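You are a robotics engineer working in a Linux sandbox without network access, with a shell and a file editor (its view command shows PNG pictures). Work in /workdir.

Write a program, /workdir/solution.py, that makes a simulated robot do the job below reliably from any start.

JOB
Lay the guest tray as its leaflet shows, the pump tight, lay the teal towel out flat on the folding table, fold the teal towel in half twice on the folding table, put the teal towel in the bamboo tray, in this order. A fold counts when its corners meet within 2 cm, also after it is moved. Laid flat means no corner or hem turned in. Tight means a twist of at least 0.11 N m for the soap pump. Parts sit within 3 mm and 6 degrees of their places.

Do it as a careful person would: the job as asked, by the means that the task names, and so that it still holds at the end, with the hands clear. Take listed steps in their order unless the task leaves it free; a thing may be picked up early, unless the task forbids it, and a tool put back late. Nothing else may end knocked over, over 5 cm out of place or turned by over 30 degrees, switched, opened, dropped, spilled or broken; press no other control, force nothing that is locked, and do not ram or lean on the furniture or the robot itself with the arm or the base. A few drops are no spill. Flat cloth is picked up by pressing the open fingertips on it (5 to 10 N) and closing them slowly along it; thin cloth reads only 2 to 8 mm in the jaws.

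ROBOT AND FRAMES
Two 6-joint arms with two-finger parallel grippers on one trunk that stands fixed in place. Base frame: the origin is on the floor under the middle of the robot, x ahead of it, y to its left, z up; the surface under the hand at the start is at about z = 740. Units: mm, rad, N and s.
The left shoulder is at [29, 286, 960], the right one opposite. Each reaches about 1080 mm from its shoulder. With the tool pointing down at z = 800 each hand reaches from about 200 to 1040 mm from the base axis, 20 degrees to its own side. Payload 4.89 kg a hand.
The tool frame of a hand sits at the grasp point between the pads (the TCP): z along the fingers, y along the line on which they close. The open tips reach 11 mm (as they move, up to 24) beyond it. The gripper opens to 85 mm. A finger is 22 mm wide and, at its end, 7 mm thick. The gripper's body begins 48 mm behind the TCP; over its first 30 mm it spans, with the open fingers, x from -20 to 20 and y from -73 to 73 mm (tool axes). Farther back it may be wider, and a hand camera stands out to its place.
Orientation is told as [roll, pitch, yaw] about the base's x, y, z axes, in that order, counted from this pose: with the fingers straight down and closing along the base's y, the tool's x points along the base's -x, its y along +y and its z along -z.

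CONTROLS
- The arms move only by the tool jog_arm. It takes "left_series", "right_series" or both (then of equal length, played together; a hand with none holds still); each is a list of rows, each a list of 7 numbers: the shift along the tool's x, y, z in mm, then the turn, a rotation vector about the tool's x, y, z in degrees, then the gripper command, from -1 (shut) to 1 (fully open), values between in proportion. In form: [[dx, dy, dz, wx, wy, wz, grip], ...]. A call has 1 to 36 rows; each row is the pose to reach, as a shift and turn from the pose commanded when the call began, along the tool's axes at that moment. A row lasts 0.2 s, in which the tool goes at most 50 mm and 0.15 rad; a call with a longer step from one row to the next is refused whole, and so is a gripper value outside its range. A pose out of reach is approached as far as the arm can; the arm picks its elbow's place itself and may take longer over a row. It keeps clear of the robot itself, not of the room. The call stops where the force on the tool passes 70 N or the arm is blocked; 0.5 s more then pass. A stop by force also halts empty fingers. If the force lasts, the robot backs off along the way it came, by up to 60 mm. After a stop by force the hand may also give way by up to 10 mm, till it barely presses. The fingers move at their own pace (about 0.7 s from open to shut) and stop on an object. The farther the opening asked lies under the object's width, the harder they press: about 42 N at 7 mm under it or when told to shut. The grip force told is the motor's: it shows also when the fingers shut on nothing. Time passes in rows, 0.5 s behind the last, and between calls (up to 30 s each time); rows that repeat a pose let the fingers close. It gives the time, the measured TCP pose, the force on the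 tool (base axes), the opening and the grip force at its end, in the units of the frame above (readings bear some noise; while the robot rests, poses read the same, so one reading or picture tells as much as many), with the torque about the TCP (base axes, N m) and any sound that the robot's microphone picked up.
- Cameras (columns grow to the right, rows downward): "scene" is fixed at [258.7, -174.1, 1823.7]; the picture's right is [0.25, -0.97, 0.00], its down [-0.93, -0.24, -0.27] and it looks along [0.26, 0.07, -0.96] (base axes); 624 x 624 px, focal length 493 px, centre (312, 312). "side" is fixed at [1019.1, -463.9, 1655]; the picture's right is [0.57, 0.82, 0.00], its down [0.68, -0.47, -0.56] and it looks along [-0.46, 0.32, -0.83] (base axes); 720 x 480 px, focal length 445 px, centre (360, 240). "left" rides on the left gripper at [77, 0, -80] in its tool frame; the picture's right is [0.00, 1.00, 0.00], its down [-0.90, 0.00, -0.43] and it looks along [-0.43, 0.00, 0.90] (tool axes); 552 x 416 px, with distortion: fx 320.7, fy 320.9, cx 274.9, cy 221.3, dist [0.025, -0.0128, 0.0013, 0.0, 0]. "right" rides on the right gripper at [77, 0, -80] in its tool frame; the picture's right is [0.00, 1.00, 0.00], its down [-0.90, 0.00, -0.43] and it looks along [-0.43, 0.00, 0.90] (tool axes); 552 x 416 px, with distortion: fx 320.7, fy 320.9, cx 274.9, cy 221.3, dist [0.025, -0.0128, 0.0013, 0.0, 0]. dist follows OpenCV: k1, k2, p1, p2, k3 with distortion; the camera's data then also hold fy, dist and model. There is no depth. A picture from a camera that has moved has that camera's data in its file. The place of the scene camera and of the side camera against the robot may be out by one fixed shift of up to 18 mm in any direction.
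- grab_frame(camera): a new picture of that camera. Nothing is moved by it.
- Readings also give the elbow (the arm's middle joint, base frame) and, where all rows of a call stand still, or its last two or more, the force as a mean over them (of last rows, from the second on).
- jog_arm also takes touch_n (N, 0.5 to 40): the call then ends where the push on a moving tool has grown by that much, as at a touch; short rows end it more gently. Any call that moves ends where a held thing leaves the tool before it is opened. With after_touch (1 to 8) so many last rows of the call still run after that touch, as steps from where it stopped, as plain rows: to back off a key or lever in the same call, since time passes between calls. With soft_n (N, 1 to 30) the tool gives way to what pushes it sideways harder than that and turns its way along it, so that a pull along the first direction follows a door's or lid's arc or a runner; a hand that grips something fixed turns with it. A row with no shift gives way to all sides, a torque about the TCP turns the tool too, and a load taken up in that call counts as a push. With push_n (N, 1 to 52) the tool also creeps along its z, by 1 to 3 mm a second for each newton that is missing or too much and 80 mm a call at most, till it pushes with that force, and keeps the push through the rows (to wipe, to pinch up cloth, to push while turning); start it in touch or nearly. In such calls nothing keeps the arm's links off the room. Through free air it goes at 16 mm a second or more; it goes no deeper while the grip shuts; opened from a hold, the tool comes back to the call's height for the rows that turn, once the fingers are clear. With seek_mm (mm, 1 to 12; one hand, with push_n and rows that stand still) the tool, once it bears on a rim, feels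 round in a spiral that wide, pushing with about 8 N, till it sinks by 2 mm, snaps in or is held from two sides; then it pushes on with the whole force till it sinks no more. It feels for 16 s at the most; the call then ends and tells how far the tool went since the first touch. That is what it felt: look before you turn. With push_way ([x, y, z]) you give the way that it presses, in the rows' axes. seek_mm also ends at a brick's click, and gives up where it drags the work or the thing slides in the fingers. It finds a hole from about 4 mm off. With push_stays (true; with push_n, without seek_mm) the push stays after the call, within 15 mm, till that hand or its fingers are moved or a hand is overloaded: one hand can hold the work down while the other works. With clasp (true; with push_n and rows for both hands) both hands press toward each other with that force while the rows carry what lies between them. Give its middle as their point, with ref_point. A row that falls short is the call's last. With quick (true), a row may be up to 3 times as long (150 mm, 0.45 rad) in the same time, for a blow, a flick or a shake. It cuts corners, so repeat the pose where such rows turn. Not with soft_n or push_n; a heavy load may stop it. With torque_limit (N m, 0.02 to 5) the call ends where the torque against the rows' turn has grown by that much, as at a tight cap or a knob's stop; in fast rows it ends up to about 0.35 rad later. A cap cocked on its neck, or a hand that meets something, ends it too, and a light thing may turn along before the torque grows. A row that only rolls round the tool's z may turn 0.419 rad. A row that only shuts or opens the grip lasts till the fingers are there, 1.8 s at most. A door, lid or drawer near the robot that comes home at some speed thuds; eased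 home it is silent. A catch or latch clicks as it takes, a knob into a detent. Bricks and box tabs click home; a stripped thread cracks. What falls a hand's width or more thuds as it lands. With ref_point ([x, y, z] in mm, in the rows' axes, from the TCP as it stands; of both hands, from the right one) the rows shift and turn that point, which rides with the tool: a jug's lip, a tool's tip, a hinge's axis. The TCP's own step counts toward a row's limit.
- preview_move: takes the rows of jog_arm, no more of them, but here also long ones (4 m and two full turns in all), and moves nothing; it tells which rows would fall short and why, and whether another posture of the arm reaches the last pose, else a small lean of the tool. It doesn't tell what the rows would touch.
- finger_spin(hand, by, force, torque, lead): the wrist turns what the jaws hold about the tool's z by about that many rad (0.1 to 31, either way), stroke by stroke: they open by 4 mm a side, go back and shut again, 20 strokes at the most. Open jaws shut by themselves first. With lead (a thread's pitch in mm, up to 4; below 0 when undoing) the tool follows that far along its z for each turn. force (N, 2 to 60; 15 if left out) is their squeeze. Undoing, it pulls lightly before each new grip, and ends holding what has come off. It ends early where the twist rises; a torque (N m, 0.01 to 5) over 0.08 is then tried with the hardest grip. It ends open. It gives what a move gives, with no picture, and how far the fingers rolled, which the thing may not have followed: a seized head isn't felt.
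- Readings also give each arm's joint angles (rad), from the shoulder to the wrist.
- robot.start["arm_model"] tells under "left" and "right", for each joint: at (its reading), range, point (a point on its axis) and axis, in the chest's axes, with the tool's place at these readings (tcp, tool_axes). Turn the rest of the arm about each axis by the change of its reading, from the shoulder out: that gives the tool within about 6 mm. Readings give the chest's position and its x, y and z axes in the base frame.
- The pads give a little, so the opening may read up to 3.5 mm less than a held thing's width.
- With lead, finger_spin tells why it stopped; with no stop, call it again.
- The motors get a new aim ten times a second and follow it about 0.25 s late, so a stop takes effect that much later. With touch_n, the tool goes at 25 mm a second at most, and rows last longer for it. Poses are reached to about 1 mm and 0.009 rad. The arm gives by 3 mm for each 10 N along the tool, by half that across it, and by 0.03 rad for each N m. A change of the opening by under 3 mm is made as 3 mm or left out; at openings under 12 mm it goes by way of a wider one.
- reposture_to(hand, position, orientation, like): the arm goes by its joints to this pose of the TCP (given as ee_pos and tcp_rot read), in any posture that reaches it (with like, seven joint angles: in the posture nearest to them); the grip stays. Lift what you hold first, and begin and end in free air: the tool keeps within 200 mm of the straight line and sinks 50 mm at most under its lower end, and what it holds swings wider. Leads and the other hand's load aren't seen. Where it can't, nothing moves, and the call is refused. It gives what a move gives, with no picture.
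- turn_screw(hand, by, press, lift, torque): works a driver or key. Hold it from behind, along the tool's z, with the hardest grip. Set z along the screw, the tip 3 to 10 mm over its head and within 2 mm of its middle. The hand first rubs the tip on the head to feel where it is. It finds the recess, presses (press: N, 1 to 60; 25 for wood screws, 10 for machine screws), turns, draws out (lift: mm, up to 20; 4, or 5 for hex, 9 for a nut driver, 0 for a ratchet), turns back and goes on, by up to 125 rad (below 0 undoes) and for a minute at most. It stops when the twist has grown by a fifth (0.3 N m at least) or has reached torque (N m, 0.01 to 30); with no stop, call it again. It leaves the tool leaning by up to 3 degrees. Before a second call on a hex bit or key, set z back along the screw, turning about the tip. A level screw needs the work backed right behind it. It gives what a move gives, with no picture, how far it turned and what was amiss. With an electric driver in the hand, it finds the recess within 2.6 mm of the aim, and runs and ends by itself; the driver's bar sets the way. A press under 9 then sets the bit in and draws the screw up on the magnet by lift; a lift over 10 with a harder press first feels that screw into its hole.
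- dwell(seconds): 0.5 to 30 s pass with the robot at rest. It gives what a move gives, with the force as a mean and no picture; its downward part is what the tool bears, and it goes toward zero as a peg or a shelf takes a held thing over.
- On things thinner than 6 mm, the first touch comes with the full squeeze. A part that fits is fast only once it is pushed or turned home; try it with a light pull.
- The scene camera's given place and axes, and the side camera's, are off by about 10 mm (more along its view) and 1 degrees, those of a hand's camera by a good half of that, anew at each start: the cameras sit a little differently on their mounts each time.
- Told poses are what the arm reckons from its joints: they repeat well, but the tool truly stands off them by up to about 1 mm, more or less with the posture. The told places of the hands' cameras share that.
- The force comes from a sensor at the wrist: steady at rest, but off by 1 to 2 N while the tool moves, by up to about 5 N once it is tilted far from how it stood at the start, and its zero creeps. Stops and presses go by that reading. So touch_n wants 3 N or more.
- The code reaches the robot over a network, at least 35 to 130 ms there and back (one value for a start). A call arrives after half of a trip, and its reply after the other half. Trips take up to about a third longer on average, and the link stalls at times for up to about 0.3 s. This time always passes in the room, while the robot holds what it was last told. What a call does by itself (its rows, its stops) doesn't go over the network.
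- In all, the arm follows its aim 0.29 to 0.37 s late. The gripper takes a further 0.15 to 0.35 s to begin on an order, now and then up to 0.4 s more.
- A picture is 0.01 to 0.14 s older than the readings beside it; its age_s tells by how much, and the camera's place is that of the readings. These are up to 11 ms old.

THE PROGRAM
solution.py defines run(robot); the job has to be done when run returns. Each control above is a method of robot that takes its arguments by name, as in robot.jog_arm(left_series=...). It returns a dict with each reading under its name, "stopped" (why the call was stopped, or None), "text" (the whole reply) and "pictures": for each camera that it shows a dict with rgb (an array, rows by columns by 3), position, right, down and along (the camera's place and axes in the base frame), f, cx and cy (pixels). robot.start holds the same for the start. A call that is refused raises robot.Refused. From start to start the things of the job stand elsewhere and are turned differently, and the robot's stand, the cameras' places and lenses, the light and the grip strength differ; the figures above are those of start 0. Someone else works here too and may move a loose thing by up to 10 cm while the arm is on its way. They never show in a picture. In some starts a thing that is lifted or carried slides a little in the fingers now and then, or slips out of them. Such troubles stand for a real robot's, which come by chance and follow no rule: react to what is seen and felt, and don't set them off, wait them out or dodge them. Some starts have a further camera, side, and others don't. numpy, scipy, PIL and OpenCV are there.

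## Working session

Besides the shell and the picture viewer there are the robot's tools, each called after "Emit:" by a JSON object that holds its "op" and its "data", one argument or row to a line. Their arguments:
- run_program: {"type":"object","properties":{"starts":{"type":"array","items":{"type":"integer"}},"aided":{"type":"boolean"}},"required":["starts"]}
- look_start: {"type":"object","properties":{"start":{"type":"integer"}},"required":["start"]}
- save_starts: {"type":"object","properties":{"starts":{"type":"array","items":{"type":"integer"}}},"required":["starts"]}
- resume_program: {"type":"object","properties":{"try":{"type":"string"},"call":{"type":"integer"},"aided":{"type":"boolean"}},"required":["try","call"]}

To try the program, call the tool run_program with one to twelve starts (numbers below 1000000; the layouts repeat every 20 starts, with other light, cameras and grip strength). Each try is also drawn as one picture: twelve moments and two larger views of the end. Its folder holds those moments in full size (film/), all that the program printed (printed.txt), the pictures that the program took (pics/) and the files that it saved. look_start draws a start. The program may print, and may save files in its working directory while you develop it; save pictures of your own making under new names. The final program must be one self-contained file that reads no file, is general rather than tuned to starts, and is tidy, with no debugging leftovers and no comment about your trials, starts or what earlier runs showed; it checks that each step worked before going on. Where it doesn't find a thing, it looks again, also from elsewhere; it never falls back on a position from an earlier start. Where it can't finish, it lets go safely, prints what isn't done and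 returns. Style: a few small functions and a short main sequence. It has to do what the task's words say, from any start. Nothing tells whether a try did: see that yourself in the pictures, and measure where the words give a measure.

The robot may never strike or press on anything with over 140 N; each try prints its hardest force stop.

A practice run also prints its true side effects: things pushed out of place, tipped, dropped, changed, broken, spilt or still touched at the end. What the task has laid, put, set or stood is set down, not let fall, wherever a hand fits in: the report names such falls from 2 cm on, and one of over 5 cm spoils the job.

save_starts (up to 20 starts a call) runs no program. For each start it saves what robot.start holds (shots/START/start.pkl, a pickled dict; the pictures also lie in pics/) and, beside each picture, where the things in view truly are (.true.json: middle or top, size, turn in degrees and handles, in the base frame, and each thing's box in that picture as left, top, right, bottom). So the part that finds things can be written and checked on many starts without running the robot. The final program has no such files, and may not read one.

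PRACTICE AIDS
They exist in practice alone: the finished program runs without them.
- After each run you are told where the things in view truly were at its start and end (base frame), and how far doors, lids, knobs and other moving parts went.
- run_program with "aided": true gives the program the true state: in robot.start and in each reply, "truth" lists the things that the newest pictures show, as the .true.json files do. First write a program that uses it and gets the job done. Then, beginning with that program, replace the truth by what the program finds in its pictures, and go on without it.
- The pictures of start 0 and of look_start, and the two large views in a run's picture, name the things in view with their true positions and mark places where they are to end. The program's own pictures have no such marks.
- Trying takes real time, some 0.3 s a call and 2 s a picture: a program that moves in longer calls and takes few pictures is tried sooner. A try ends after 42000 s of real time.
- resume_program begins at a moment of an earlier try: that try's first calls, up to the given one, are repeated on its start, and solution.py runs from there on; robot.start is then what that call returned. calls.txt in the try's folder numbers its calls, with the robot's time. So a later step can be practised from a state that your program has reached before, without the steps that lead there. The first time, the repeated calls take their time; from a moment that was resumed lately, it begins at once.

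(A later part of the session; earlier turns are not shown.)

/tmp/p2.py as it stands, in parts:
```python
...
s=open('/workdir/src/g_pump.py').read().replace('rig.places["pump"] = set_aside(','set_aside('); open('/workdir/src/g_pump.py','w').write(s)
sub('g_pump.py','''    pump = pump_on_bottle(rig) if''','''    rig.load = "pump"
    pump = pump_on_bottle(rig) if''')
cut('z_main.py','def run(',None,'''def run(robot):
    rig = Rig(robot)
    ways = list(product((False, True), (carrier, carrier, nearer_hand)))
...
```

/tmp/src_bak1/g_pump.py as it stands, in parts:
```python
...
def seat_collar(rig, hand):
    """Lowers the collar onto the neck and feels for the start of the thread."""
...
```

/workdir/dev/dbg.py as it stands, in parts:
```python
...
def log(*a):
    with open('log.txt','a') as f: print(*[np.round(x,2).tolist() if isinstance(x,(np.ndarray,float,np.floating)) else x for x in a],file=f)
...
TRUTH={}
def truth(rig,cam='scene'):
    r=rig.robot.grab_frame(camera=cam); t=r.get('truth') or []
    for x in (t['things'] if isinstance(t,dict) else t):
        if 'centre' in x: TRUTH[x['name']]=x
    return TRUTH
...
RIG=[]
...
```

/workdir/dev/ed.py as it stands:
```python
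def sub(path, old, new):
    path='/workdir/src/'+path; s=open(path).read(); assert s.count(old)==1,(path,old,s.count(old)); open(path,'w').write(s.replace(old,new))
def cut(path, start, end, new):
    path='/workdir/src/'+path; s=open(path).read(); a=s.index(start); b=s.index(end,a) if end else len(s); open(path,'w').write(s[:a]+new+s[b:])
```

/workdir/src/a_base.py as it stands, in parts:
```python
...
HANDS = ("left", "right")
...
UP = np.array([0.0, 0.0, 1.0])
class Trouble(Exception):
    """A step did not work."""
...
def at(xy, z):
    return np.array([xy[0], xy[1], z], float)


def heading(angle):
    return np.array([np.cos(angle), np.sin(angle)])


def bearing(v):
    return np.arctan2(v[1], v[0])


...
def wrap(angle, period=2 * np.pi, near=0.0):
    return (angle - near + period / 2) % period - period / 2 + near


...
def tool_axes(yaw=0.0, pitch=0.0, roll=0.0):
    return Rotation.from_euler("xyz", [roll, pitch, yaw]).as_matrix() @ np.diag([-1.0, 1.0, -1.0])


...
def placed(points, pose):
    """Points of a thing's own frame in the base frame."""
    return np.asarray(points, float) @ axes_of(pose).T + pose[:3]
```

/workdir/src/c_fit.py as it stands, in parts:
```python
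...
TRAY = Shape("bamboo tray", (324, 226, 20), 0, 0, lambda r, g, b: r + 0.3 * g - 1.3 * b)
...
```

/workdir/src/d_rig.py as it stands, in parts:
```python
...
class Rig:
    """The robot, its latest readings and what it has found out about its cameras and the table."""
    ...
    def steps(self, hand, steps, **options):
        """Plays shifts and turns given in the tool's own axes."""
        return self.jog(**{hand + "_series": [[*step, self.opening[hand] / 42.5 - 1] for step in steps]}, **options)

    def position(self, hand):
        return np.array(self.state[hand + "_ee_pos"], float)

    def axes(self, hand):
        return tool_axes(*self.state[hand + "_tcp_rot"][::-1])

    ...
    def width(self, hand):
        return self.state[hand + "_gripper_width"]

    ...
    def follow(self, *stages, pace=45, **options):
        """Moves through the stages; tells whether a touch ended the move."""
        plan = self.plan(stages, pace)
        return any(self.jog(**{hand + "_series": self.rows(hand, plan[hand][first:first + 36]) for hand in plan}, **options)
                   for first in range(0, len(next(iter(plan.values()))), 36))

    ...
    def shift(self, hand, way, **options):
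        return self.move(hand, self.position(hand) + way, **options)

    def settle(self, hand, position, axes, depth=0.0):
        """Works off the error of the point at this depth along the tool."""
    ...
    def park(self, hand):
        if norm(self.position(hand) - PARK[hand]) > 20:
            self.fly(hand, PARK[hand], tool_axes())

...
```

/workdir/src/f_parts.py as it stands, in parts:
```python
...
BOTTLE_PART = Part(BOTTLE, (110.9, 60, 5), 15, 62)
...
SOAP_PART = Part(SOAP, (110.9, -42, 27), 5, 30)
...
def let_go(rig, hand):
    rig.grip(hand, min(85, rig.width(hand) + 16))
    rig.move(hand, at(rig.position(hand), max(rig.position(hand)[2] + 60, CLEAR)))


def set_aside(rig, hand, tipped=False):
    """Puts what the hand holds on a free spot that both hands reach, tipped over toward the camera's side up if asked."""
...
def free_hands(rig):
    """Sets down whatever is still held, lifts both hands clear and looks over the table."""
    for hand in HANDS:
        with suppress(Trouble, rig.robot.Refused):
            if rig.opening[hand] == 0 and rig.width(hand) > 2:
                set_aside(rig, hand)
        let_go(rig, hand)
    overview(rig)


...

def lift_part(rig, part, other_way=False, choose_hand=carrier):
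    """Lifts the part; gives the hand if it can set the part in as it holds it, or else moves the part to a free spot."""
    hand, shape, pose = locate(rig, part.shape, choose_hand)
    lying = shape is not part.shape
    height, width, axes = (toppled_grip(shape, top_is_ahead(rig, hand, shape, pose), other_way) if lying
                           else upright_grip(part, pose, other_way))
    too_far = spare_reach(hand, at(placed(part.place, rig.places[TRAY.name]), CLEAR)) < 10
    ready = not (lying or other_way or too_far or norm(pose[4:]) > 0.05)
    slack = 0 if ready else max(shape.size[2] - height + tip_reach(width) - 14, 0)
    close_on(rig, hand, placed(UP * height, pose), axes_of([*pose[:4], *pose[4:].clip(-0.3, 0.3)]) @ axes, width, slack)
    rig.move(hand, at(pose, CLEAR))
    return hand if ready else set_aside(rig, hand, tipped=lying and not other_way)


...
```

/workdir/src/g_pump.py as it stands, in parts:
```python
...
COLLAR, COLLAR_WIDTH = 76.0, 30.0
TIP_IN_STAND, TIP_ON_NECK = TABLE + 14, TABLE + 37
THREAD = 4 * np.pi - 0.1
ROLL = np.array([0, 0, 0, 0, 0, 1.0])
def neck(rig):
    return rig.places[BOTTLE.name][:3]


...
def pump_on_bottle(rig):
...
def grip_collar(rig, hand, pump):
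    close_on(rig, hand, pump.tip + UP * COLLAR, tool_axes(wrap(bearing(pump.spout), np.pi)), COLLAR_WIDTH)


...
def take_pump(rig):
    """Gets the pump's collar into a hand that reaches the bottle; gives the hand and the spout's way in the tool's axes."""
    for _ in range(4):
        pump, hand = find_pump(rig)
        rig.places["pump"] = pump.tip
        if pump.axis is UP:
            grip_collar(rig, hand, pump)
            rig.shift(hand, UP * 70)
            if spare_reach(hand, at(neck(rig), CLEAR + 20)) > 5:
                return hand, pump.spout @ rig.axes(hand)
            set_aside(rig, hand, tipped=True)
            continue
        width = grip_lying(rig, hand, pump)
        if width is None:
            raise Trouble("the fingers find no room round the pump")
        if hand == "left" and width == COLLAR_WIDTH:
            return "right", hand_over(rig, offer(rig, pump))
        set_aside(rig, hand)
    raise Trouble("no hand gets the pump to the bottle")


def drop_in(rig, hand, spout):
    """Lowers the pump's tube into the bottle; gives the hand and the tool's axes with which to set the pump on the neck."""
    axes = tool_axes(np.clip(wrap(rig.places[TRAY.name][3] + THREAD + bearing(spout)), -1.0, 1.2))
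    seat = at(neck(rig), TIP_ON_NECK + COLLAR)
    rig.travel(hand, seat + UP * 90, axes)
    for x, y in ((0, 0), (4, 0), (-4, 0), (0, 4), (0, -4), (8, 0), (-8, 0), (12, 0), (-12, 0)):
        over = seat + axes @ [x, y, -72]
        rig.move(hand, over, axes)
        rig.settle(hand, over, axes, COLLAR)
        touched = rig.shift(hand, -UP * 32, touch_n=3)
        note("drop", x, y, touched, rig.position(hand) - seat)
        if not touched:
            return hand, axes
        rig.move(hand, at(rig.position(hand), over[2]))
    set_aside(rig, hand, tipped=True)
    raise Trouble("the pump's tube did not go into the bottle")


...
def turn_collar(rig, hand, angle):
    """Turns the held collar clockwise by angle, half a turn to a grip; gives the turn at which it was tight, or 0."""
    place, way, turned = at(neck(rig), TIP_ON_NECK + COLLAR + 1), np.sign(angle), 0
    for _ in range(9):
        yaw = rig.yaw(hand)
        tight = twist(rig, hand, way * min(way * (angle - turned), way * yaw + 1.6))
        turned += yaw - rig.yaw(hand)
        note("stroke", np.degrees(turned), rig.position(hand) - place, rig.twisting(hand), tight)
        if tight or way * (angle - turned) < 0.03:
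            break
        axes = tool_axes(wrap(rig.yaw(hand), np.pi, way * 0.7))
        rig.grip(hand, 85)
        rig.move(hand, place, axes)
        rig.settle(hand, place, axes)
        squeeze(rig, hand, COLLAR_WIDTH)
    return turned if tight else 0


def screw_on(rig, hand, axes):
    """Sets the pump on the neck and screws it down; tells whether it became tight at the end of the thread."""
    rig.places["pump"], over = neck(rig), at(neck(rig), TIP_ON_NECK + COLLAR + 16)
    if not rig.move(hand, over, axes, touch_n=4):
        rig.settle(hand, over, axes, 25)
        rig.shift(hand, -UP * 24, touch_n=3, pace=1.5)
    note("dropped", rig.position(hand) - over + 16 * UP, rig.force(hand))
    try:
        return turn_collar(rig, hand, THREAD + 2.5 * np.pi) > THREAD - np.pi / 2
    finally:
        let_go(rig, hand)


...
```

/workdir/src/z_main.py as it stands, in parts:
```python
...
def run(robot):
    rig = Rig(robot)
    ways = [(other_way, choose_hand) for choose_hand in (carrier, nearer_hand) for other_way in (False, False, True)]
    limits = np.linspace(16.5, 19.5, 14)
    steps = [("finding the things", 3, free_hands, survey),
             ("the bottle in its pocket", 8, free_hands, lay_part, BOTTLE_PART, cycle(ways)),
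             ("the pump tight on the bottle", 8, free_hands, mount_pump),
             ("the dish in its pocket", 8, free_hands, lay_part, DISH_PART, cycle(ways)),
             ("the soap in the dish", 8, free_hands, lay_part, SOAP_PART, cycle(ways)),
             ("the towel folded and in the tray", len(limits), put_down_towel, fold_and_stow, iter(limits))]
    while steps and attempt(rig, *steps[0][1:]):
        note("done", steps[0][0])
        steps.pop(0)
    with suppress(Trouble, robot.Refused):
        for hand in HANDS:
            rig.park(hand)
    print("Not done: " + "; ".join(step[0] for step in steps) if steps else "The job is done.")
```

View /workdir/view/m.png

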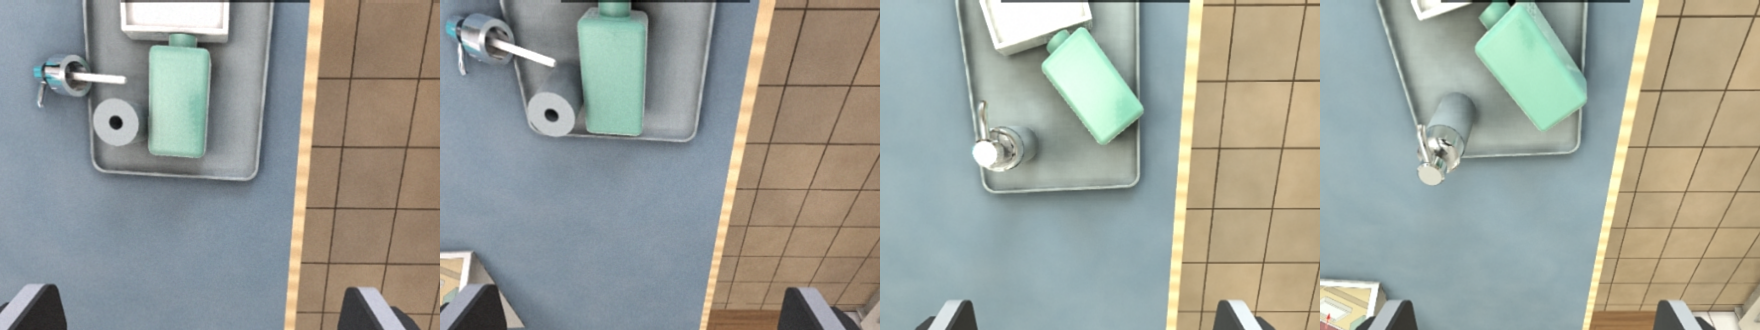

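```bash
cd /workdir/dev && cat > /tmp/p5.py <<'E'
from ed import *
sub('g_pump.py','''bearing(spout)), -1.0, 1.2))''','''bearing(spout)), -1.6, 1.6))''')
sub('g_pump.py','''min(way * (angle - turned), way * yaw + 1.6))''','''min(way * (angle - turned), max(way * yaw + 1.6, 1)))''')
cut('g_pump.py','def screw_on(',None,'''def seat_collar(rig, hand, axes):
    """Taps the collar on the neck's rim, then at ever new points round the middle, till it sinks over the neck."""
    over, heights = at(neck(rig), TIP_ON_NECK + COLLAR + 16), []
    for offset in [(0, 3)] + [heading(2.4 * k) * np.sqrt(k) * (0.7, 0.35) for k in range(45)]:
        point = over + axes @ at(offset, 0)
        rig.follow({hand: (at(rig.position(hand), over[2]), None)}, {hand: (point, axes)})
        rig.settle(hand, point, axes, 25)
        rig.shift(hand, -UP * 24, touch_n=3, pace=1.5)
        heights.append(rig.position(hand)[2])
        note("tap", np.array(offset), heights[-1] - TIP_ON_NECK - COLLAR)
        if len(heights) > 1 and heights[-1] < np.median(heights[:-1]) - 2.3:
            return
        over[2] = np.median(heights) + 3


def unscrew(rig, hand, extra=0.0):
    """Undoes the held pump, turning on by extra beyond the start of the thread, and lifts it just off the neck."""
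    rig.steps(hand, np.outer([6, 12, 18, 24], -ROLL))
    turn_collar(rig, hand, -THREAD - extra)
    rig.steps(hand, np.outer(range(1, 9), [0, 0, -1, 0, 0, -5]))


def screw_on(rig, hand, axes):
    """Sets the pump on the neck and screws it down; takes it off again unless it is tight at the end of the thread."""
    rig.places["pump"], rig.load = neck(rig), None
    seat_collar(rig, hand, axes)
    note("dropped")
    if turn_collar(rig, hand, THREAD + 2 * np.pi) < THREAD - np.pi / 2:
        unscrew(rig, hand)
        rig.load = "pump"
        rig.shift(hand, UP * 70)
        set_aside(rig, hand, tipped=True)
        raise Trouble("the pump does not get tight")
    let_go(rig, hand)


def spout_error(rig, pump):
    """How far anticlockwise the spout stands from pointing toward the tray's large compartment."""
    return wrap(bearing(-pump.spout) - rig.places[TRAY.name][3])


def take_off(rig, pump):
    """Unscrews the pump from the bottle; gives the hand and the tool's axes with which to set it on again."""
    grip_collar(rig, "right", pump)
    unscrew(rig, "right", wrap(-spout_error(rig, pump), near=np.pi - 0.2))
    return "right", tool_axes(rig.places[TRAY.name][3] + THREAD)


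def mount_pump(rig):
    """Screws the pump tight on the bottle, and sets it on anew if its spout does not come to point as the leaflet shows."""
    rig.load = None
    pump = pump_on_bottle(rig) if norm(rig.places["pump"][:2] - neck(rig)[:2]) < 100 else None
    for _ in range(4):
        screw_on(rig, *(take_off(rig, pump) if pump else drop_in(rig, *take_pump(rig))))
        pump = pump_on_bottle(rig)
        if not pump:
            raise Trouble("the pump is not seen on the bottle")
        if abs(spout_error(rig, pump)) < 0.09:
            break
''')
sub('g_pump.py','''        rig.places["pump"] = pump.tip
''','''        rig.places["pump"], rig.load = pump.tip, "pump"
''')
sub('f_parts.py','if rig.opening[hand] == 0 and rig.width(hand) > 2:','if rig.load and rig.opening[hand] == 0 and rig.width(hand) > 2:')
sub('f_parts.py','''def lift_part(rig, part, other_way=False, choose_hand=carrier):''','''def lift_part(rig, part, choose_hand=carrier, other_way=False, aside=0):''')
sub('f_parts.py','(lying or other_way or too_far','(lying or other_way or aside or too_far')
sub('f_parts.py','placed(UP * height, pose)','placed(UP * height + aside * axes[:, 0], pose)')
sub('z_main.py','''[(other_way, choose_hand) for choose_hand in (carrier, nearer_hand) for other_way in (False, False, True)]''','''[(carrier,), (carrier,), (carrier, True), (nearer_hand,), (carrier, False, 20), (nearer_hand, True, 20)]''')
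E
PYTHONPATH=. python3 /tmp/p5.py
cat > e10.py <<'E'

def attempt(rig, tries, recover, step, *arguments):
    for _ in range(tries):
        try:
            step(rig, *arguments); return True
        except Exception as trouble:
            note("trouble", step.__name__, repr(trouble), __import__("traceback").format_exc() if not isinstance(trouble, Trouble) else "")
            with suppress(Trouble, rig.robot.Refused): recover(rig)
    return False
_jog=Rig.jog
def jog(s,**a):
    try: return _jog(s,**a)
    finally:
        t=s.state['text']
        if 'short' in t: k=t.index('short'); note('SHORT',[h for h in HANDS if h+'_series' in a],[len(a[x]) for x in a if 'series' in x],s.position('left'),s.position('right'),t[max(0,k-80):k+200].replace('\n',' '),[f.name for f in __import__('traceback').extract_stack()[-7:-1]])
Rig.jog=jog
_n2=note
def note(*a):
    _n2(*a)
    if a[0]=='tap':
        rig=RIG[0]; h=min(HANDS,key=lambda h:rig.position(h)[2]); truth(rig,h); t=TRUTH['soap pump']; b=TRUTH['square soap bottle']
        log('       at',np.round(np.array(t['centre'][:2])+8.5*heading(np.radians(t['yaw']+90))-b['centre'][:2],1),t['tilt'],t['foot_top_z'][0])
def run(robot):
    rig=Rig(robot)
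    ways = [(carrier,), (carrier,), (carrier, True), (nearer_hand,), (carrier, False, 20), (nearer_hand, True, 20)]
    attempt(rig,3,free_hands,survey)
    attempt(rig,5,free_hands,lay_part,BOTTLE_PART,cycle(ways))
    note('result pump',attempt(rig,3,free_hands,mount_pump))
    if rig.places['soap'][0]<330: attempt(rig,3,free_hands,lift_part,SOAP_PART)
    for hand in HANDS: rig.park(hand)
E
./build.sh dev/e10.py; python3 lint.py
```

```text
undefined {'record'}
unused {'fold_and_stow', 'tpose', 'tshow', 'put_down_towel', 'st', 'DISH_PART', 'tbrief'}
missing global flatten record
missing global check_in_tray record
missing global fold_and_stow record
1571 lines; longest 280
```

Emit:
{"op": "run_program", "data": {
  "starts": [146,155,122,132,141,149,156,153,150,154,159,145],
  "aided": true
}}

```text
start 146: the program ran to its end; ended at 402 s after 267 calls; force stops 0; side effects: none; picture: runs/039_start146/film.png
truly, at the start (base frame, mm): bamboo tray middle [458.0, -281.0, 750.0], turned -67.0 degrees; square soap bottle middle [471.0, 373.0, 788.0], turned -90.0 degrees; soap dish middle [386.0, 338.0, 757.0], turned -90.0 degrees; guest soap middle [309.0, 337.0, 755.0], turned -90.0 degrees; soap pump middle [463.0, 303.0, 801.0], turned -90.0 degrees; teal towel middle [455.0, 84.0, 761.0], its own corners [[472.0, 89.0, 743.0], [575.0, 89.0, 754.0], [423.0, 119.0, 780.0], [326.0, 177.0, 743.0]], 24% lying open; folding table top [640.0, -230.0, 740.0], turned -90.0 degrees; bamboo tray top [416.0, -299.0, 745.0], turned -67.0 degrees; guest tray leaflet middle [772.0, -28.0, 873.0], turned -91.0 degrees; soap things tray middle [391.0, 338.0, 773.0], turned -90.0 degrees
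truly, at the end (base frame, mm): bamboo tray middle [459.0, -280.0, 750.0], turned -67.0 degrees; square soap bottle middle [537.0, -181.0, 789.0], turned -69.0 degrees; soap dish middle [386.0, 338.0, 757.0], turned -90.0 degrees; guest soap middle [309.0, 337.0, 755.0], turned -90.0 degrees; soap pump middle [529.0, -185.0, 818.0], turned -66.0 degrees; teal towel middle [455.0, 84.0, 761.0], its own corners [[472.0, 89.0, 743.0], [575.0, 89.0, 754.0], [423.0, 119.0, 780.0], [326.0, 177.0, 743.0]], 24% lying open; folding table top [640.0, -230.0, 740.0], turned -90.0 degrees; bamboo tray top [416.0, -298.0, 745.0], turned -67.0 degrees

start 155: the program ran to its end; ended at 862 s after 437 calls; force stops 0; side effects: none; picture: runs/039_start155/film.png
truly, at the start (base frame, mm): bamboo tray middle [566.0, -337.0, 750.0], turned -76.0 degrees; square soap bottle middle [570.0, 450.0, 788.0], turned -90.0 degrees; soap dish middle [484.0, 416.0, 757.0], turned -90.0 degrees; guest soap middle [407.0, 416.0, 755.0], turned -90.0 degrees; soap pump middle [561.0, 380.0, 801.0], turned -90.0 degrees; teal towel middle [579.0, 85.0, 761.0], its own corners [[599.0, 90.0, 742.0], [697.0, 114.0, 755.0], [534.0, 109.0, 779.0], [437.0, 151.0, 743.0]], 24% lying open; folding table top [740.0, -180.0, 740.0], turned -90.0 degrees; bamboo tray top [521.0, -348.0, 745.0], turned -76.0 degrees; soap things tray middle [489.0, 416.0, 773.0], turned -90.0 degrees; guest tray leaflet middle [905.0, 4.0, 873.0], turned -82.0 degrees
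truly, at the end (base frame, mm): bamboo tray middle [566.0, -337.0, 750.0], turned -76.0 degrees; square soap bottle middle [659.0, -252.0, 789.0], turned -78.0 degrees; soap dish middle [484.0, 416.0, 757.0], turned -90.0 degrees; guest soap middle [407.0, 416.0, 755.0], turned -90.0 degrees; soap pump middle [650.0, -253.0, 818.0], turned -79.0 degrees; teal towel middle [579.0, 85.0, 761.0], its own corners [[599.0, 90.0, 742.0], [697.0, 114.0, 755.0], [534.0, 109.0, 779.0], [437.0, 151.0, 743.0]], 24% lying open; folding table top [740.0, -180.0, 740.0], turned -90.0 degrees; bamboo tray top [521.0, -348.0, 745.0], turned -76.0 degrees

start 122: the program ran to its end; ended at 496 s after 261 calls; force stops 0; side effects: none; picture: runs/039_start122/film.png
truly, at the start (base frame, mm): bamboo tray middle [547.0, -249.0, 750.0], turned -95.0 degrees; square soap bottle middle [566.0, 396.0, 788.0], turned -83.0 degrees; soap dish middle [485.0, 351.0, 757.0], turned -83.0 degrees; guest soap middle [409.0, 342.0, 755.0], turned -83.0 degrees; soap pump middle [566.0, 325.0, 801.0], turned -83.0 degrees; teal towel middle [536.0, 60.0, 761.0], its own corners [[554.0, 64.0, 743.0], [656.0, 66.0, 754.0], [503.0, 94.0, 779.0], [408.0, 151.0, 743.0]], 24% lying open; folding table top [740.0, -230.0, 740.0], turned -90.0 degrees; bamboo tray top [501.0, -245.0, 745.0], turned -95.0 degrees; soap things tray middle [490.0, 351.0, 773.0], turned -83.0 degrees; guest tray leaflet middle [906.0, -19.0, 873.0], turned -87.0 degrees
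truly, at the end (base frame, mm): bamboo tray middle [547.0, -250.0, 750.0], turned -95.0 degrees; square soap bottle middle [663.0, -200.0, 789.0], turned -97.0 degrees; soap dish middle [485.0, 351.0, 757.0], turned -83.0 degrees; guest soap middle [409.0, 342.0, 755.0], turned -83.0 degrees; soap pump middle [655.0, -199.0, 818.0], turned -97.0 degrees; teal towel middle [536.0, 60.0, 761.0], its own corners [[554.0, 64.0, 743.0], [656.0, 66.0, 754.0], [503.0, 94.0, 779.0], [408.0, 151.0, 743.0]], 24% lying open; folding table top [740.0, -230.0, 740.0], turned -90.0 degrees; bamboo tray top [501.0, -245.0, 745.0], turned -95.0 degrees

start 132: the program ran to its end; ended at 497 s after 258 calls; force stops 0; side effects: none; picture: runs/039_start132/film.png
truly, at the start (base frame, mm): bamboo tray middle [610.0, -301.0, 750.0], turned -66.0 degrees; square soap bottle middle [617.0, 405.0, 788.0], turned -87.0 degrees; soap dish middle [534.0, 365.0, 757.0], turned -87.0 degrees; guest soap middle [457.0, 361.0, 755.0], turned -87.0 degrees; soap pump middle [612.0, 335.0, 801.0], turned -87.0 degrees; teal towel middle [653.0, 56.0, 761.0], its own corners [[669.0, 63.0, 743.0], [767.0, 71.0, 753.0], [628.0, 90.0, 776.0], [525.0, 145.0, 743.0]], 25% lying open; folding table top [790.0, -230.0, 740.0], turned -90.0 degrees; bamboo tray top [568.0, -320.0, 745.0], turned -66.0 degrees; soap things tray middle [539.0, 366.0, 773.0], turned -87.0 degrees
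truly, at the end (base frame, mm): bamboo tray middle [609.0, -302.0, 750.0], turned -66.0 degrees; square soap bottle middle [687.0, -202.0, 789.0], turned -68.0 degrees; soap dish middle [534.0, 365.0, 757.0], turned -87.0 degrees; guest soap middle [457.0, 361.0, 755.0], turned -87.0 degrees; soap pump middle [679.0, -205.0, 818.0], turned -72.0 degrees; teal towel middle [653.0, 56.0, 761.0], its own corners [[669.0, 63.0, 743.0], [767.0, 71.0, 753.0], [628.0, 90.0, 776.0], [525.0, 145.0, 743.0]], 25% lying open; folding table top [790.0, -230.0, 740.0], turned -90.0 degrees; bamboo tray top [567.0, -320.0, 745.0], turned -66.0 degrees

start 141: the program ran to its end; ended at 411 s after 198 calls; force stops 0; side effects: none; picture: runs/039_start141/film.png
truly, at the start (base frame, mm): bamboo tray middle [641.0, -248.0, 750.0], turned -90.0 degrees; square soap bottle middle [674.0, 443.0, 788.0], turned -90.0 degrees; soap dish middle [589.0, 408.0, 757.0], turned -90.0 degrees; guest soap middle [512.0, 407.0, 755.0], turned -90.0 degrees; soap pump middle [465.0, 342.0, 769.0], turned 43.0 degrees; teal towel middle [681.0, 30.0, 764.0], its own corners [[700.0, 43.0, 743.0], [793.0, 69.0, 751.0], [671.0, -39.0, 763.0], [541.0, 83.0, 743.0]], 23% lying open; folding table top [840.0, -180.0, 740.0], turned -90.0 degrees; bamboo tray top [595.0, -248.0, 745.0], turned -90.0 degrees; soap things tray middle [594.0, 408.0, 773.0], turned -90.0 degrees
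truly, at the end (base frame, mm): bamboo tray middle [641.0, -247.0, 750.0], turned -91.0 degrees; square soap bottle middle [753.0, -189.0, 789.0], turned -94.0 degrees; soap dish middle [589.0, 408.0, 757.0], turned -90.0 degrees; guest soap middle [512.0, 407.0, 755.0], turned -90.0 degrees; soap pump middle [745.0, -189.0, 818.0], turned -90.0 degrees; teal towel middle [681.0, 30.0, 764.0], its own corners [[700.0, 43.0, 743.0], [793.0, 69.0, 751.0], [671.0, -39.0, 763.0], [541.0, 83.0, 743.0]], 23% lying open; folding table top [840.0, -180.0, 740.0], turned -90.0 degrees; bamboo tray top [595.0, -245.0, 745.0], turned -91.0 degrees

start 149: the program ran to its end; ended at 862 s after 383 calls; force stops 0; side effects: none; picture: runs/039_start149/film.png
truly, at the start (base frame, mm): bamboo tray middle [488.0, -331.0, 750.0], turned -79.0 degrees; square soap bottle middle [525.0, 402.0, 788.0], turned -93.0 degrees; soap dish middle [439.0, 372.0, 757.0], turned -93.0 degrees; guest soap middle [362.0, 375.0, 755.0], turned -93.0 degrees; soap pump middle [496.0, 294.0, 771.0], turned -126.0 degrees; teal towel middle [495.0, 67.0, 762.0], its own corners [[514.0, 72.0, 743.0], [614.0, 75.0, 754.0], [448.0, 101.0, 784.0], [375.0, 160.0, 743.0]], 23% lying open; folding table top [690.0, -230.0, 740.0], turned -90.0 degrees; bamboo tray top [443.0, -339.0, 745.0], turned -79.0 degrees; soap things tray middle [444.0, 371.0, 773.0], turned -93.0 degrees; guest tray leaflet middle [846.0, -35.0, 873.0], turned -86.0 degrees
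truly, at the end (base frame, mm): bamboo tray middle [489.0, -330.0, 750.0], turned -79.0 degrees; square soap bottle middle [587.0, -251.0, 789.0], turned -82.0 degrees; soap dish middle [439.0, 372.0, 757.0], turned -93.0 degrees; guest soap middle [362.0, 375.0, 755.0], turned -93.0 degrees; soap pump middle [578.0, -252.0, 818.0], turned -81.0 degrees; teal towel middle [495.0, 67.0, 762.0], its own corners [[514.0, 72.0, 743.0], [614.0, 75.0, 754.0], [448.0, 101.0, 784.0], [375.0, 160.0, 743.0]], 23% lying open; folding table top [690.0, -230.0, 740.0], turned -90.0 degrees; bamboo tray top [443.0, -338.0, 745.0], turned -79.0 degrees

start 156: the program ran to its end; ended at 931 s after 450 calls; force stops 0; side effects: none; picture: runs/039_start156/film.png
truly, at the start (base frame, mm): bamboo tray middle [517.0, -446.0, 750.0], turned -74.0 degrees; square soap bottle middle [520.0, 291.0, 788.0], turned -93.0 degrees; soap dish middle [434.0, 260.0, 757.0], turned -93.0 degrees; guest soap middle [357.0, 263.0, 755.0], turned -93.0 degrees; soap pump middle [367.0, 316.0, 770.0], turned -70.0 degrees; teal towel middle [491.0, 14.0, 761.0], its own corners [[510.0, 18.0, 742.0], [611.0, 30.0, 755.0], [455.0, 44.0, 780.0], [359.0, 92.0, 743.0]], 24% lying open; folding table top [690.0, -280.0, 740.0], turned -90.0 degrees; bamboo tray top [473.0, -459.0, 745.0], turned -74.0 degrees; soap things tray middle [439.0, 260.0, 773.0], turned -93.0 degrees; guest tray leaflet middle [871.0, -71.0, 873.0], turned -89.0 degrees
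truly, at the end (base frame, mm): bamboo tray middle [517.0, -446.0, 750.0], turned -74.0 degrees; square soap bottle middle [606.0, -357.0, 789.0], turned -76.0 degrees; soap dish middle [432.0, 253.0, 757.0], turned -92.0 degrees; guest soap middle [363.0, 225.0, 755.0], turned -92.0 degrees; soap pump middle [598.0, -358.0, 818.0], turned -79.0 degrees; teal towel middle [491.0, 14.0, 761.0], its own corners [[510.0, 18.0, 742.0], [611.0, 30.0, 755.0], [455.0, 44.0, 780.0], [359.0, 92.0, 743.0]], 24% lying open; folding table top [690.0, -280.0, 740.0], turned -90.0 degrees; bamboo tray top [472.0, -459.0, 745.0], turned -74.0 degrees

start 153: the program ran to its end; ended at 517 s after 278 calls; force stops 0; side effects: none; picture: runs/039_start153/film.png
truly, at the start (base frame, mm): bamboo tray middle [632.0, -351.0, 750.0], turned -93.0 degrees; square soap bottle middle [685.0, 298.0, 788.0], turned -89.0 degrees; soap dish middle [601.0, 261.0, 757.0], turned -89.0 degrees; guest soap middle [524.0, 260.0, 755.0], turned -89.0 degrees; soap pump middle [448.0, 303.0, 751.0], turned 173.0 degrees; teal towel middle [662.0, -31.0, 762.0], its own corners [[682.0, -26.0, 743.0], [782.0, -23.0, 752.0], [614.0, 7.0, 788.0], [544.0, 60.0, 743.0]], 24% lying open; folding table top [840.0, -330.0, 740.0], turned -90.0 degrees; bamboo tray top [586.0, -349.0, 745.0], turned -93.0 degrees; soap things tray middle [606.0, 262.0, 773.0], turned -89.0 degrees
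truly, at the end (base frame, mm): bamboo tray middle [629.0, -346.0, 750.0], turned -95.0 degrees; square soap bottle middle [744.0, -296.0, 789.0], turned -97.0 degrees; soap dish middle [601.0, 261.0, 757.0], turned -89.0 degrees; guest soap middle [524.0, 260.0, 755.0], turned -89.0 degrees; soap pump middle [736.0, -296.0, 818.0], turned -93.0 degrees; teal towel middle [662.0, -31.0, 762.0], its own corners [[682.0, -26.0, 743.0], [782.0, -23.0, 752.0], [614.0, 7.0, 788.0], [544.0, 60.0, 743.0]], 24% lying open; folding table top [840.0, -330.0, 740.0], turned -90.0 degrees; bamboo tray top [583.0, -342.0, 745.0], turned -95.0 degrees

start 150: the program ran to its end; ended at 534 s after 253 calls; force stops 0; side effects: none; picture: runs/039_start150/film.png
truly, at the start (base frame, mm): bamboo tray middle [568.0, -358.0, 750.0], turned -83.0 degrees; square soap bottle middle [572.0, 416.0, 788.0], turned -91.0 degrees; soap dish middle [486.0, 383.0, 757.0], turned -91.0 degrees; guest soap middle [409.0, 384.0, 755.0], turned -91.0 degrees; soap pump middle [358.0, 326.0, 768.0], turned 60.0 degrees; teal towel middle [575.0, 21.0, 761.0], its own corners [[593.0, 26.0, 743.0], [689.0, 51.0, 754.0], [540.0, 47.0, 778.0], [436.0, 93.0, 743.0]], 25% lying open; folding table top [740.0, -230.0, 740.0], turned -90.0 degrees; bamboo tray top [522.0, -363.0, 745.0], turned -83.0 degrees; soap things tray middle [491.0, 382.0, 773.0], turned -91.0 degrees; guest tray leaflet middle [925.0, -31.0, 873.0], turned -100.0 degrees
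truly, at the end (base frame, mm): bamboo tray middle [567.0, -358.0, 750.0], turned -83.0 degrees; square soap bottle middle [670.0, -284.0, 789.0], turned -85.0 degrees; soap dish middle [486.0, 382.0, 757.0], turned -91.0 degrees; guest soap middle [409.0, 384.0, 755.0], turned -91.0 degrees; soap pump middle [661.0, -285.0, 818.0], turned -85.0 degrees; teal towel middle [575.0, 21.0, 761.0], its own corners [[593.0, 26.0, 743.0], [689.0, 51.0, 754.0], [540.0, 47.0, 778.0], [436.0, 93.0, 743.0]], 25% lying open; folding table top [740.0, -230.0, 740.0], turned -90.0 degrees; bamboo tray top [521.0, -364.0, 745.0], turned -83.0 degrees

start 154: the program ran to its end; ended at 1288 s after 750 calls; force stops 0; side effects: none; picture: runs/039_start154/film.png
truly, at the start (base frame, mm): bamboo tray middle [565.0, -374.0, 750.0], turned -109.0 degrees; square soap bottle middle [586.0, 375.0, 788.0], turned -89.0 degrees; soap dish middle [501.0, 339.0, 757.0], turned -89.0 degrees; guest soap middle [424.0, 338.0, 755.0], turned -89.0 degrees; soap pump middle [524.0, 271.0, 764.0], turned 84.0 degrees; teal towel middle [568.0, -29.0, 761.0], its own corners [[586.0, -24.0, 743.0], [686.0, -4.0, 754.0], [533.0, 1.0, 778.0], [428.0, 43.0, 743.0]], 24% lying open; folding table top [740.0, -280.0, 740.0], turned -90.0 degrees; bamboo tray top [522.0, -359.0, 745.0], turned -109.0 degrees; soap things tray middle [506.0, 339.0, 773.0], turned -89.0 degrees; guest tray leaflet middle [925.0, -87.0, 873.0], turned -93.0 degrees
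truly, at the end (base frame, mm): bamboo tray middle [565.0, -374.0, 750.0], turned -109.0 degrees; square soap bottle middle [689.0, -353.0, 789.0], turned -111.0 degrees; soap dish middle [502.0, 338.0, 757.0], turned -89.0 degrees; guest soap middle [425.0, 337.0, 755.0], turned -89.0 degrees; soap pump middle [681.0, -351.0, 818.0], turned -109.0 degrees; teal towel middle [568.0, -29.0, 761.0], its own corners [[586.0, -24.0, 743.0], [686.0, -4.0, 754.0], [533.0, 1.0, 778.0], [428.0, 43.0, 743.0]], 24% lying open; folding table top [740.0, -280.0, 740.0], turned -90.0 degrees; bamboo tray top [521.0, -358.0, 745.0], turned -109.0 degrees

start 159: the program ran to its end; ended at 1074 s after 507 calls; force stops 0; side effects: none; picture: runs/039_start159/film.png
truly, at the start (base frame, mm): bamboo tray middle [551.0, -213.0, 750.0], turned -85.0 degrees; square soap bottle middle [567.0, 448.0, 788.0], turned -88.0 degrees; soap dish middle [484.0, 410.0, 757.0], turned -88.0 degrees; guest soap middle [407.0, 407.0, 755.0], turned -88.0 degrees; soap pump middle [542.0, 305.0, 751.0], turned -101.0 degrees; teal towel middle [599.0, 98.0, 764.0], its own corners [[618.0, 108.0, 743.0], [713.0, 125.0, 752.0], [582.0, 28.0, 769.0], [469.0, 178.0, 743.0]], 24% lying open; folding table top [740.0, -180.0, 740.0], turned -90.0 degrees; bamboo tray top [505.0, -217.0, 745.0], turned -85.0 degrees; soap things tray middle [489.0, 410.0, 773.0], turned -88.0 degrees; guest tray leaflet middle [872.0, 30.0, 873.0], turned -88.0 degrees
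truly, at the end (base frame, mm): bamboo tray middle [549.0, -212.0, 750.0], turned -86.0 degrees; square soap bottle middle [656.0, -145.0, 789.0], turned -89.0 degrees; soap dish middle [484.0, 410.0, 757.0], turned -88.0 degrees; guest soap middle [407.0, 407.0, 755.0], turned -88.0 degrees; soap pump middle [647.0, -145.0, 818.0], turned -91.0 degrees; teal towel middle [599.0, 98.0, 764.0], its own corners [[618.0, 108.0, 743.0], [713.0, 125.0, 752.0], [582.0, 28.0, 769.0], [469.0, 178.0, 743.0]], 24% lying open; folding table top [740.0, -180.0, 740.0], turned -90.0 degrees; bamboo tray top [503.0, -214.0, 745.0], turned -86.0 degrees

start 145: the program ran to its end; ended at 329 s after 168 calls; force stops 0; side effects: none; picture: runs/039_start145/film.png
truly, at the start (base frame, mm): bamboo tray middle [512.0, -409.0, 750.0], turned -72.0 degrees; square soap bottle middle [516.0, 247.0, 788.0], turned -89.0 degrees; soap dish middle [432.0, 211.0, 757.0], turned -89.0 degrees; guest soap middle [355.0, 209.0, 755.0], turned -89.0 degrees; soap pump middle [440.0, 295.0, 752.0], turned -165.0 degrees; teal towel middle [503.0, -156.0, 763.0], its own corners [[525.0, -144.0, 743.0], [618.0, -119.0, 754.0], [506.0, -240.0, 768.0], [369.0, -94.0, 743.0]], 24% lying open; folding table top [690.0, -380.0, 740.0], turned -90.0 degrees; bamboo tray top [469.0, -423.0, 745.0], turned -72.0 degrees; soap things tray middle [437.0, 211.0, 773.0], turned -89.0 degrees; guest tray leaflet middle [879.0, -168.0, 873.0], turned -81.0 degrees
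truly, at the end (base frame, mm): bamboo tray middle [512.0, -409.0, 750.0], turned -72.0 degrees; square soap bottle middle [600.0, -318.0, 789.0], turned -74.0 degrees; soap dish middle [432.0, 211.0, 757.0], turned -89.0 degrees; guest soap middle [355.0, 209.0, 755.0], turned -89.0 degrees; soap pump middle [591.0, -320.0, 818.0], turned -73.0 degrees; teal towel middle [503.0, -156.0, 763.0], its own corners [[525.0, -144.0, 743.0], [618.0, -119.0, 754.0], [506.0, -240.0, 768.0], [369.0, -94.0, 743.0]], 24% lying open; folding table top [690.0, -380.0, 740.0], turned -90.0 degrees; bamboo tray top [469.0, -423.0, 745.0], turned -72.0 degrees
```

```bash
cd /workdir && for d in runs/039_start*; do echo == ${d##*_}; awk '/trouble/{sub(/.*Trouble\(/,""); printf "!%s ", substr($0,2,44); next} /result/{printf "%s=%s\n", $3,$4; next} /on bottle/{printf "spout %s (%s)\n", $7,$8; next} / tap /{printf "%s",$5; getline; printf "(%s) ", $NF-777; next} /stroke.*True/{printf "tight@%s ",$3}' $d/log.txt; done; grep -h SHORT runs/039_start*/log.txt | grep -v glance | cut -c1-520 | head -30
```

```text
== start122
4.1(4) 0.3(0) tight@712.76 spout 6.27 (0.5)
5.7(4) 5.1(3) 1.9(0) tight@717.06 spout -4.7 (0.5)
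pump=True
== start132
3.6(4) -0.1(0) tight@718.26 spout 6.11 (0.58)
6.7(4) 6.7(4) 6.7(4) 2.8(0) tight@714.99 spout -1.89 (0.56)
pump=True
== start141
4.8(3) 4.8(3) 5.0(3) 1.4(0) tight@716.88 spout 3.78 (0.55)
pump=True
== start145
8.1(4) 7.9(4) 8.1(4) 4.3(0) tight@717.06 spout 0.22 (0.53)
pump=True
== start146
4.5(4) 4.7(4) 4.6(4) 4.6(4) 4.4(4) 4.5(4) 4.5(4) 4.7(4) 4.5(4) 4.4(4) 4.6(4) 0.8(0) tight@725.48 spout 4.54 (0.52)
pump=True
!the arm does not get there')  !the arm does not get there')  !the arm does not get there')  == start149
!the arm does not get there')  4.1(4) 0.5(0) tight@714.48 spout -6.58 (0.62)
5.2(4) 1.4(0) tight@714.88 spout -5.5 (0.56)
5.7(4) 2.3(0) tight@713.85 spout 0.47 (0.59)
pump=True
== start150
0.7(4) -3.1(0) tight@715.11 spout -8.12 (0.51)
5.1(4) 4.9(4) 1.3(0) tight@714.94 spout -1.13 (0.53)
pump=True
== start153
4.2(3) 4.7(4) 4.6(4) 4.7(4) 4.7(4) 4.6(4) 4.6(4) 4.4(4) 4.8(4) 4.5(4) 4.5(4) 4.5(4) 0.6(0) tight@719.52 spout 1.12 (0.52)
pump=True
== start154
4.7(3) 4.8(3) 4.7(3) 4.6(3) 4.5(3) 4.7(3) 4.1(3) 4.7(3) 4.4(3) 4.0(2) 4.5(3) 4.2(3) 4.5(3) 4.5(4) 4.2(3) 4.6(3) 4.3(3) 4.6(3) 4.4(4) 4.2(3) 4.4(4) 4.3(4) 4.0(3) 4.2(4) 4.3(4) 4.4(4) 4.2(4) 4.0(3) 4.4(4) 4.3(4) 4.1(4) 4.3(4) 4.1(4) 4.1(4) 4.2(4) 4.1(4) 4.1(4) 4.0(4) 4.4(4) 4.3(4) 4.1(4) 3.9(4) 4.0(4) 3.9(4) 4.0(4) 4.2(4) tight@1025.31 spout 94.71 (0.59)
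4.8(4) 1.1(0) tight@714.65 spout -10.29 (0.59)
5.3(4) 5.3(4) 5.2(4) 5.3(4) 5.3(4) 1.5(0) tight@715.51 spout 1.74 (0.57)
pump=True
== start155
3.8(3) 3.8(2) 3.6(2) 3.7(2) 3.8(2) 0.8(0) tight@707.26 spout -7.92 (0.55)
5.6(4) 5.8(4) 2.2(0) tight@719.58 spout -21.82 (0.53)
4.1(4) 0.6(0) tight@717.4 spout 0.18 (0.55)
pump=True
== start156
!the fingers did not close on the thing')  !the arm does not get there')  2.7(3) 2.4(3) 2.3(3) -0.7(0) tight@714.76 spout 7.6 (0.58)
4.7(4) 4.6(3) 0.9(0) tight@718.83 spout -7.44 (0.56)
5.8(4) 2.2(0) tight@716.88 spout -3.57 (0.55)
pump=True
== start159
3.1(4) 3.1(4) 2.7(4) -0.9(0) tight@715.05 spout 8.45 (0.49)
4.7(4) 4.4(3) 0.5(0) tight@718.89 spout -15.65 (0.51)
4.6(4) 4.7(4) 0.9(0) tight@724.39 spout 6.38 (0.49)
5.3(4) 1.6(0) tight@717.0 spout -3.66 (0.46)
pump=True
 336.8 SHORT ['right'] [18] [600.5, 548.7, 1252.9] [315.7, 338.7, 930.5] proached as far as the arm can: row 2 (row 2: the arm would meet the other arm; short by 0.0 mm and 0.105 rad) right joints allow a turn about the tool's z of: [1.92, 0.0] chest position: [0.1, -0.1, 960.1] chest axes: [[1.0, 0.0, 0.0], [0.0, 1.0, 0.0], [0.0, 0.0, 1.0]] ['lift_part', 'close_on', 'travel', 'fly', 'follow', '<genexpr>']
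 337.7 SHORT ['right'] [15] [600.5, 548.7, 1252.9] [315.7, 338.7, 930.5] proached as far as the arm can: row 1 (row 1: the arm would meet the other arm; short by 10.0 mm and 0.105 rad) right joints allow a turn about the tool's z of: [1.92, 0.0] chest position: [0.1, -0.1, 960.1] chest axes: [[1.0, 0.0, 0.0], [0.0, 1.0, 0.0], [0.0, 0.0, 1.0]] ['attempt', 'lift_part', 'close_on', 'move', 'follow', '<genexpr>']
 339.8 SHORT ['left'] [2] [600.5, 548.7, 1252.9] [315.7, 338.7, 930.5] proached as far as the arm can: row 1 (row 1: the arm would meet the other arm; short by 30.0 mm and 0.0 rad) right_ee_pos: [315.7, 338.7, 930.5] right_tcp_rot: [0.0, -0.143, 0.002] right_wrist_force: [-0.8, -0.2, -0.7] right_ft_torque: [0.04, -0.12, -0.02] right_gripper_width: 6 ['attempt', 'free_hands', 'let_go', 'move', 'follow', '<genexpr>']
 360.9 SHORT ['right'] [18] [599.5, 550.2, 1250.0] [315.7, 337.7, 930.8] proached as far as the arm can: row 2 (row 2: the arm would meet the other arm; short by 0.0 mm and 0.087 rad) right joints allow a turn about the tool's z of: [1.92, -0.175] chest position: [0.1, -0.1, 960.1] chest axes: [[1.0, 0.0, 0.0], [0.0, 1.0, 0.0], [0.0, 0.0, 1.0]] ['lift_part', 'close_on', 'travel', 'fly', 'follow', '<genexpr>']
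 361.8 SHORT ['right'] [15] [599.5, 550.2, 1250.0] [315.5, 337.9, 928.2] proached as far as the arm can: row 1 (row 1: the arm would meet the other arm; short by 8.0 mm and 0.087 rad) right joints allow a turn about the tool's z of: [1.92, -0.175] chest position: [0.1, -0.1, 960.1] chest axes: [[1.0, 0.0, 0.0], [0.0, 1.0, 0.0], [0.0, 0.0, 1.0]] ['attempt', 'lift_part', 'close_on', 'move', 'follow', '<genexpr>']
 363.5 SHORT ['left'] [2] [599.5, 550.3, 1264.9] [315.5, 337.9, 928.3] proached as far as the arm can: row 1 (row 1: the arm would meet the other arm; short by 15.0 mm and 0.0 rad) right_ee_pos: [315.5, 337.9, 928.3] right_tcp_rot: [-0.005, -0.141, 0.042] right_wrist_force: [-1.0, -0.1, -0.2] right_ft_torque: [0.02, -0.17, -0.01] right_gripper_width ['attempt', 'free_hands', 'let_go', 'move', 'follow', '<genexpr>']
 384.7 SHORT ['right'] [18] [599.7, 550.7, 1250.1] [316.6, 337.4, 930.1] proached as far as the arm can: row 2 (row 2: the arm would meet the other arm; short by 0.0 mm and 0.087 rad) right joints allow a turn about the tool's z of: [1.92, 0.0] chest position: [0.1, -0.1, 960.1] chest axes: [[1.0, 0.0, 0.0], [0.0, 1.0, 0.0], [0.0, 0.0, 1.0]] ['lift_part', 'close_on', 'travel', 'fly', 'follow', '<genexpr>']
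 385.5 SHORT ['right'] [15] [599.7, 550.7, 1250.1] [316.6, 337.3, 930.2] proached as far as the arm can: row 1 (row 1: the arm would meet the other arm; short by 10.0 mm and 0.105 rad) right joints allow a turn about the tool's z of: [1.92, 0.0] chest position: [0.1, -0.1, 960.1] chest axes: [[1.0, 0.0, 0.0], [0.0, 1.0, 0.0], [0.0, 0.0, 1.0]] ['attempt', 'lift_part', 'close_on', 'move', 'follow', '<genexpr>']
 387.3 SHORT ['left'] [2] [600.0, 550.7, 1251.9] [316.6, 337.3, 930.2] proached as far as the arm can: row 1 (row 1: the arm would meet the other arm; short by 29.0 mm and 0.0 rad) right_ee_pos: [316.6, 337.3, 930.2] right_tcp_rot: [-0.005, -0.136, 0.017] right_wrist_force: [-0.3, -0.3, -0.6] right_ft_torque: [0.05, -0.05, -0.01] right_gripper_width ['attempt', 'free_hands', 'let_go', 'move', 'follow', '<genexpr>']
 183.7 SHORT ['right'] [26] [434.1, -89.3, 896.1] [409.5, -187.2, 965.2] hed as far as the arm can: row 23 (row 23: the arm would meet the robot's body; short by 15.0 mm and 0.07 rad) right joints allow a turn about the tool's z of: [5.061, -0.873] chest position: [0.1, -0.1, 960.0] chest axes: [[1.0, 0.0, 0.0], [0.0, 1.0, 0.0], [0.0, 0.0, 1.0]] ['mount_pump', 'take_pump', 'hand_over', 'fly', 'follow', '<genexpr>']
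 236.2 SHORT ['right'] [26] [459.1, -176.7, 893.2] [424.4, -240.3, 946.2] hed as far as the arm can: row 25 (row 25: the arm would meet the robot's body; short by 23.0 mm and 0.122 rad) right joints allow a turn about the tool's z of: [5.585, -0.524] chest position: [0.1, 0.1, 960.2] chest axes: [[1.0, 0.0, 0.0], [0.0, 1.0, 0.0], [0.0, 0.0, 1.0]] ['mount_pump', 'take_pump', 'hand_over', 'fly', 'follow', '<genexpr>']
```

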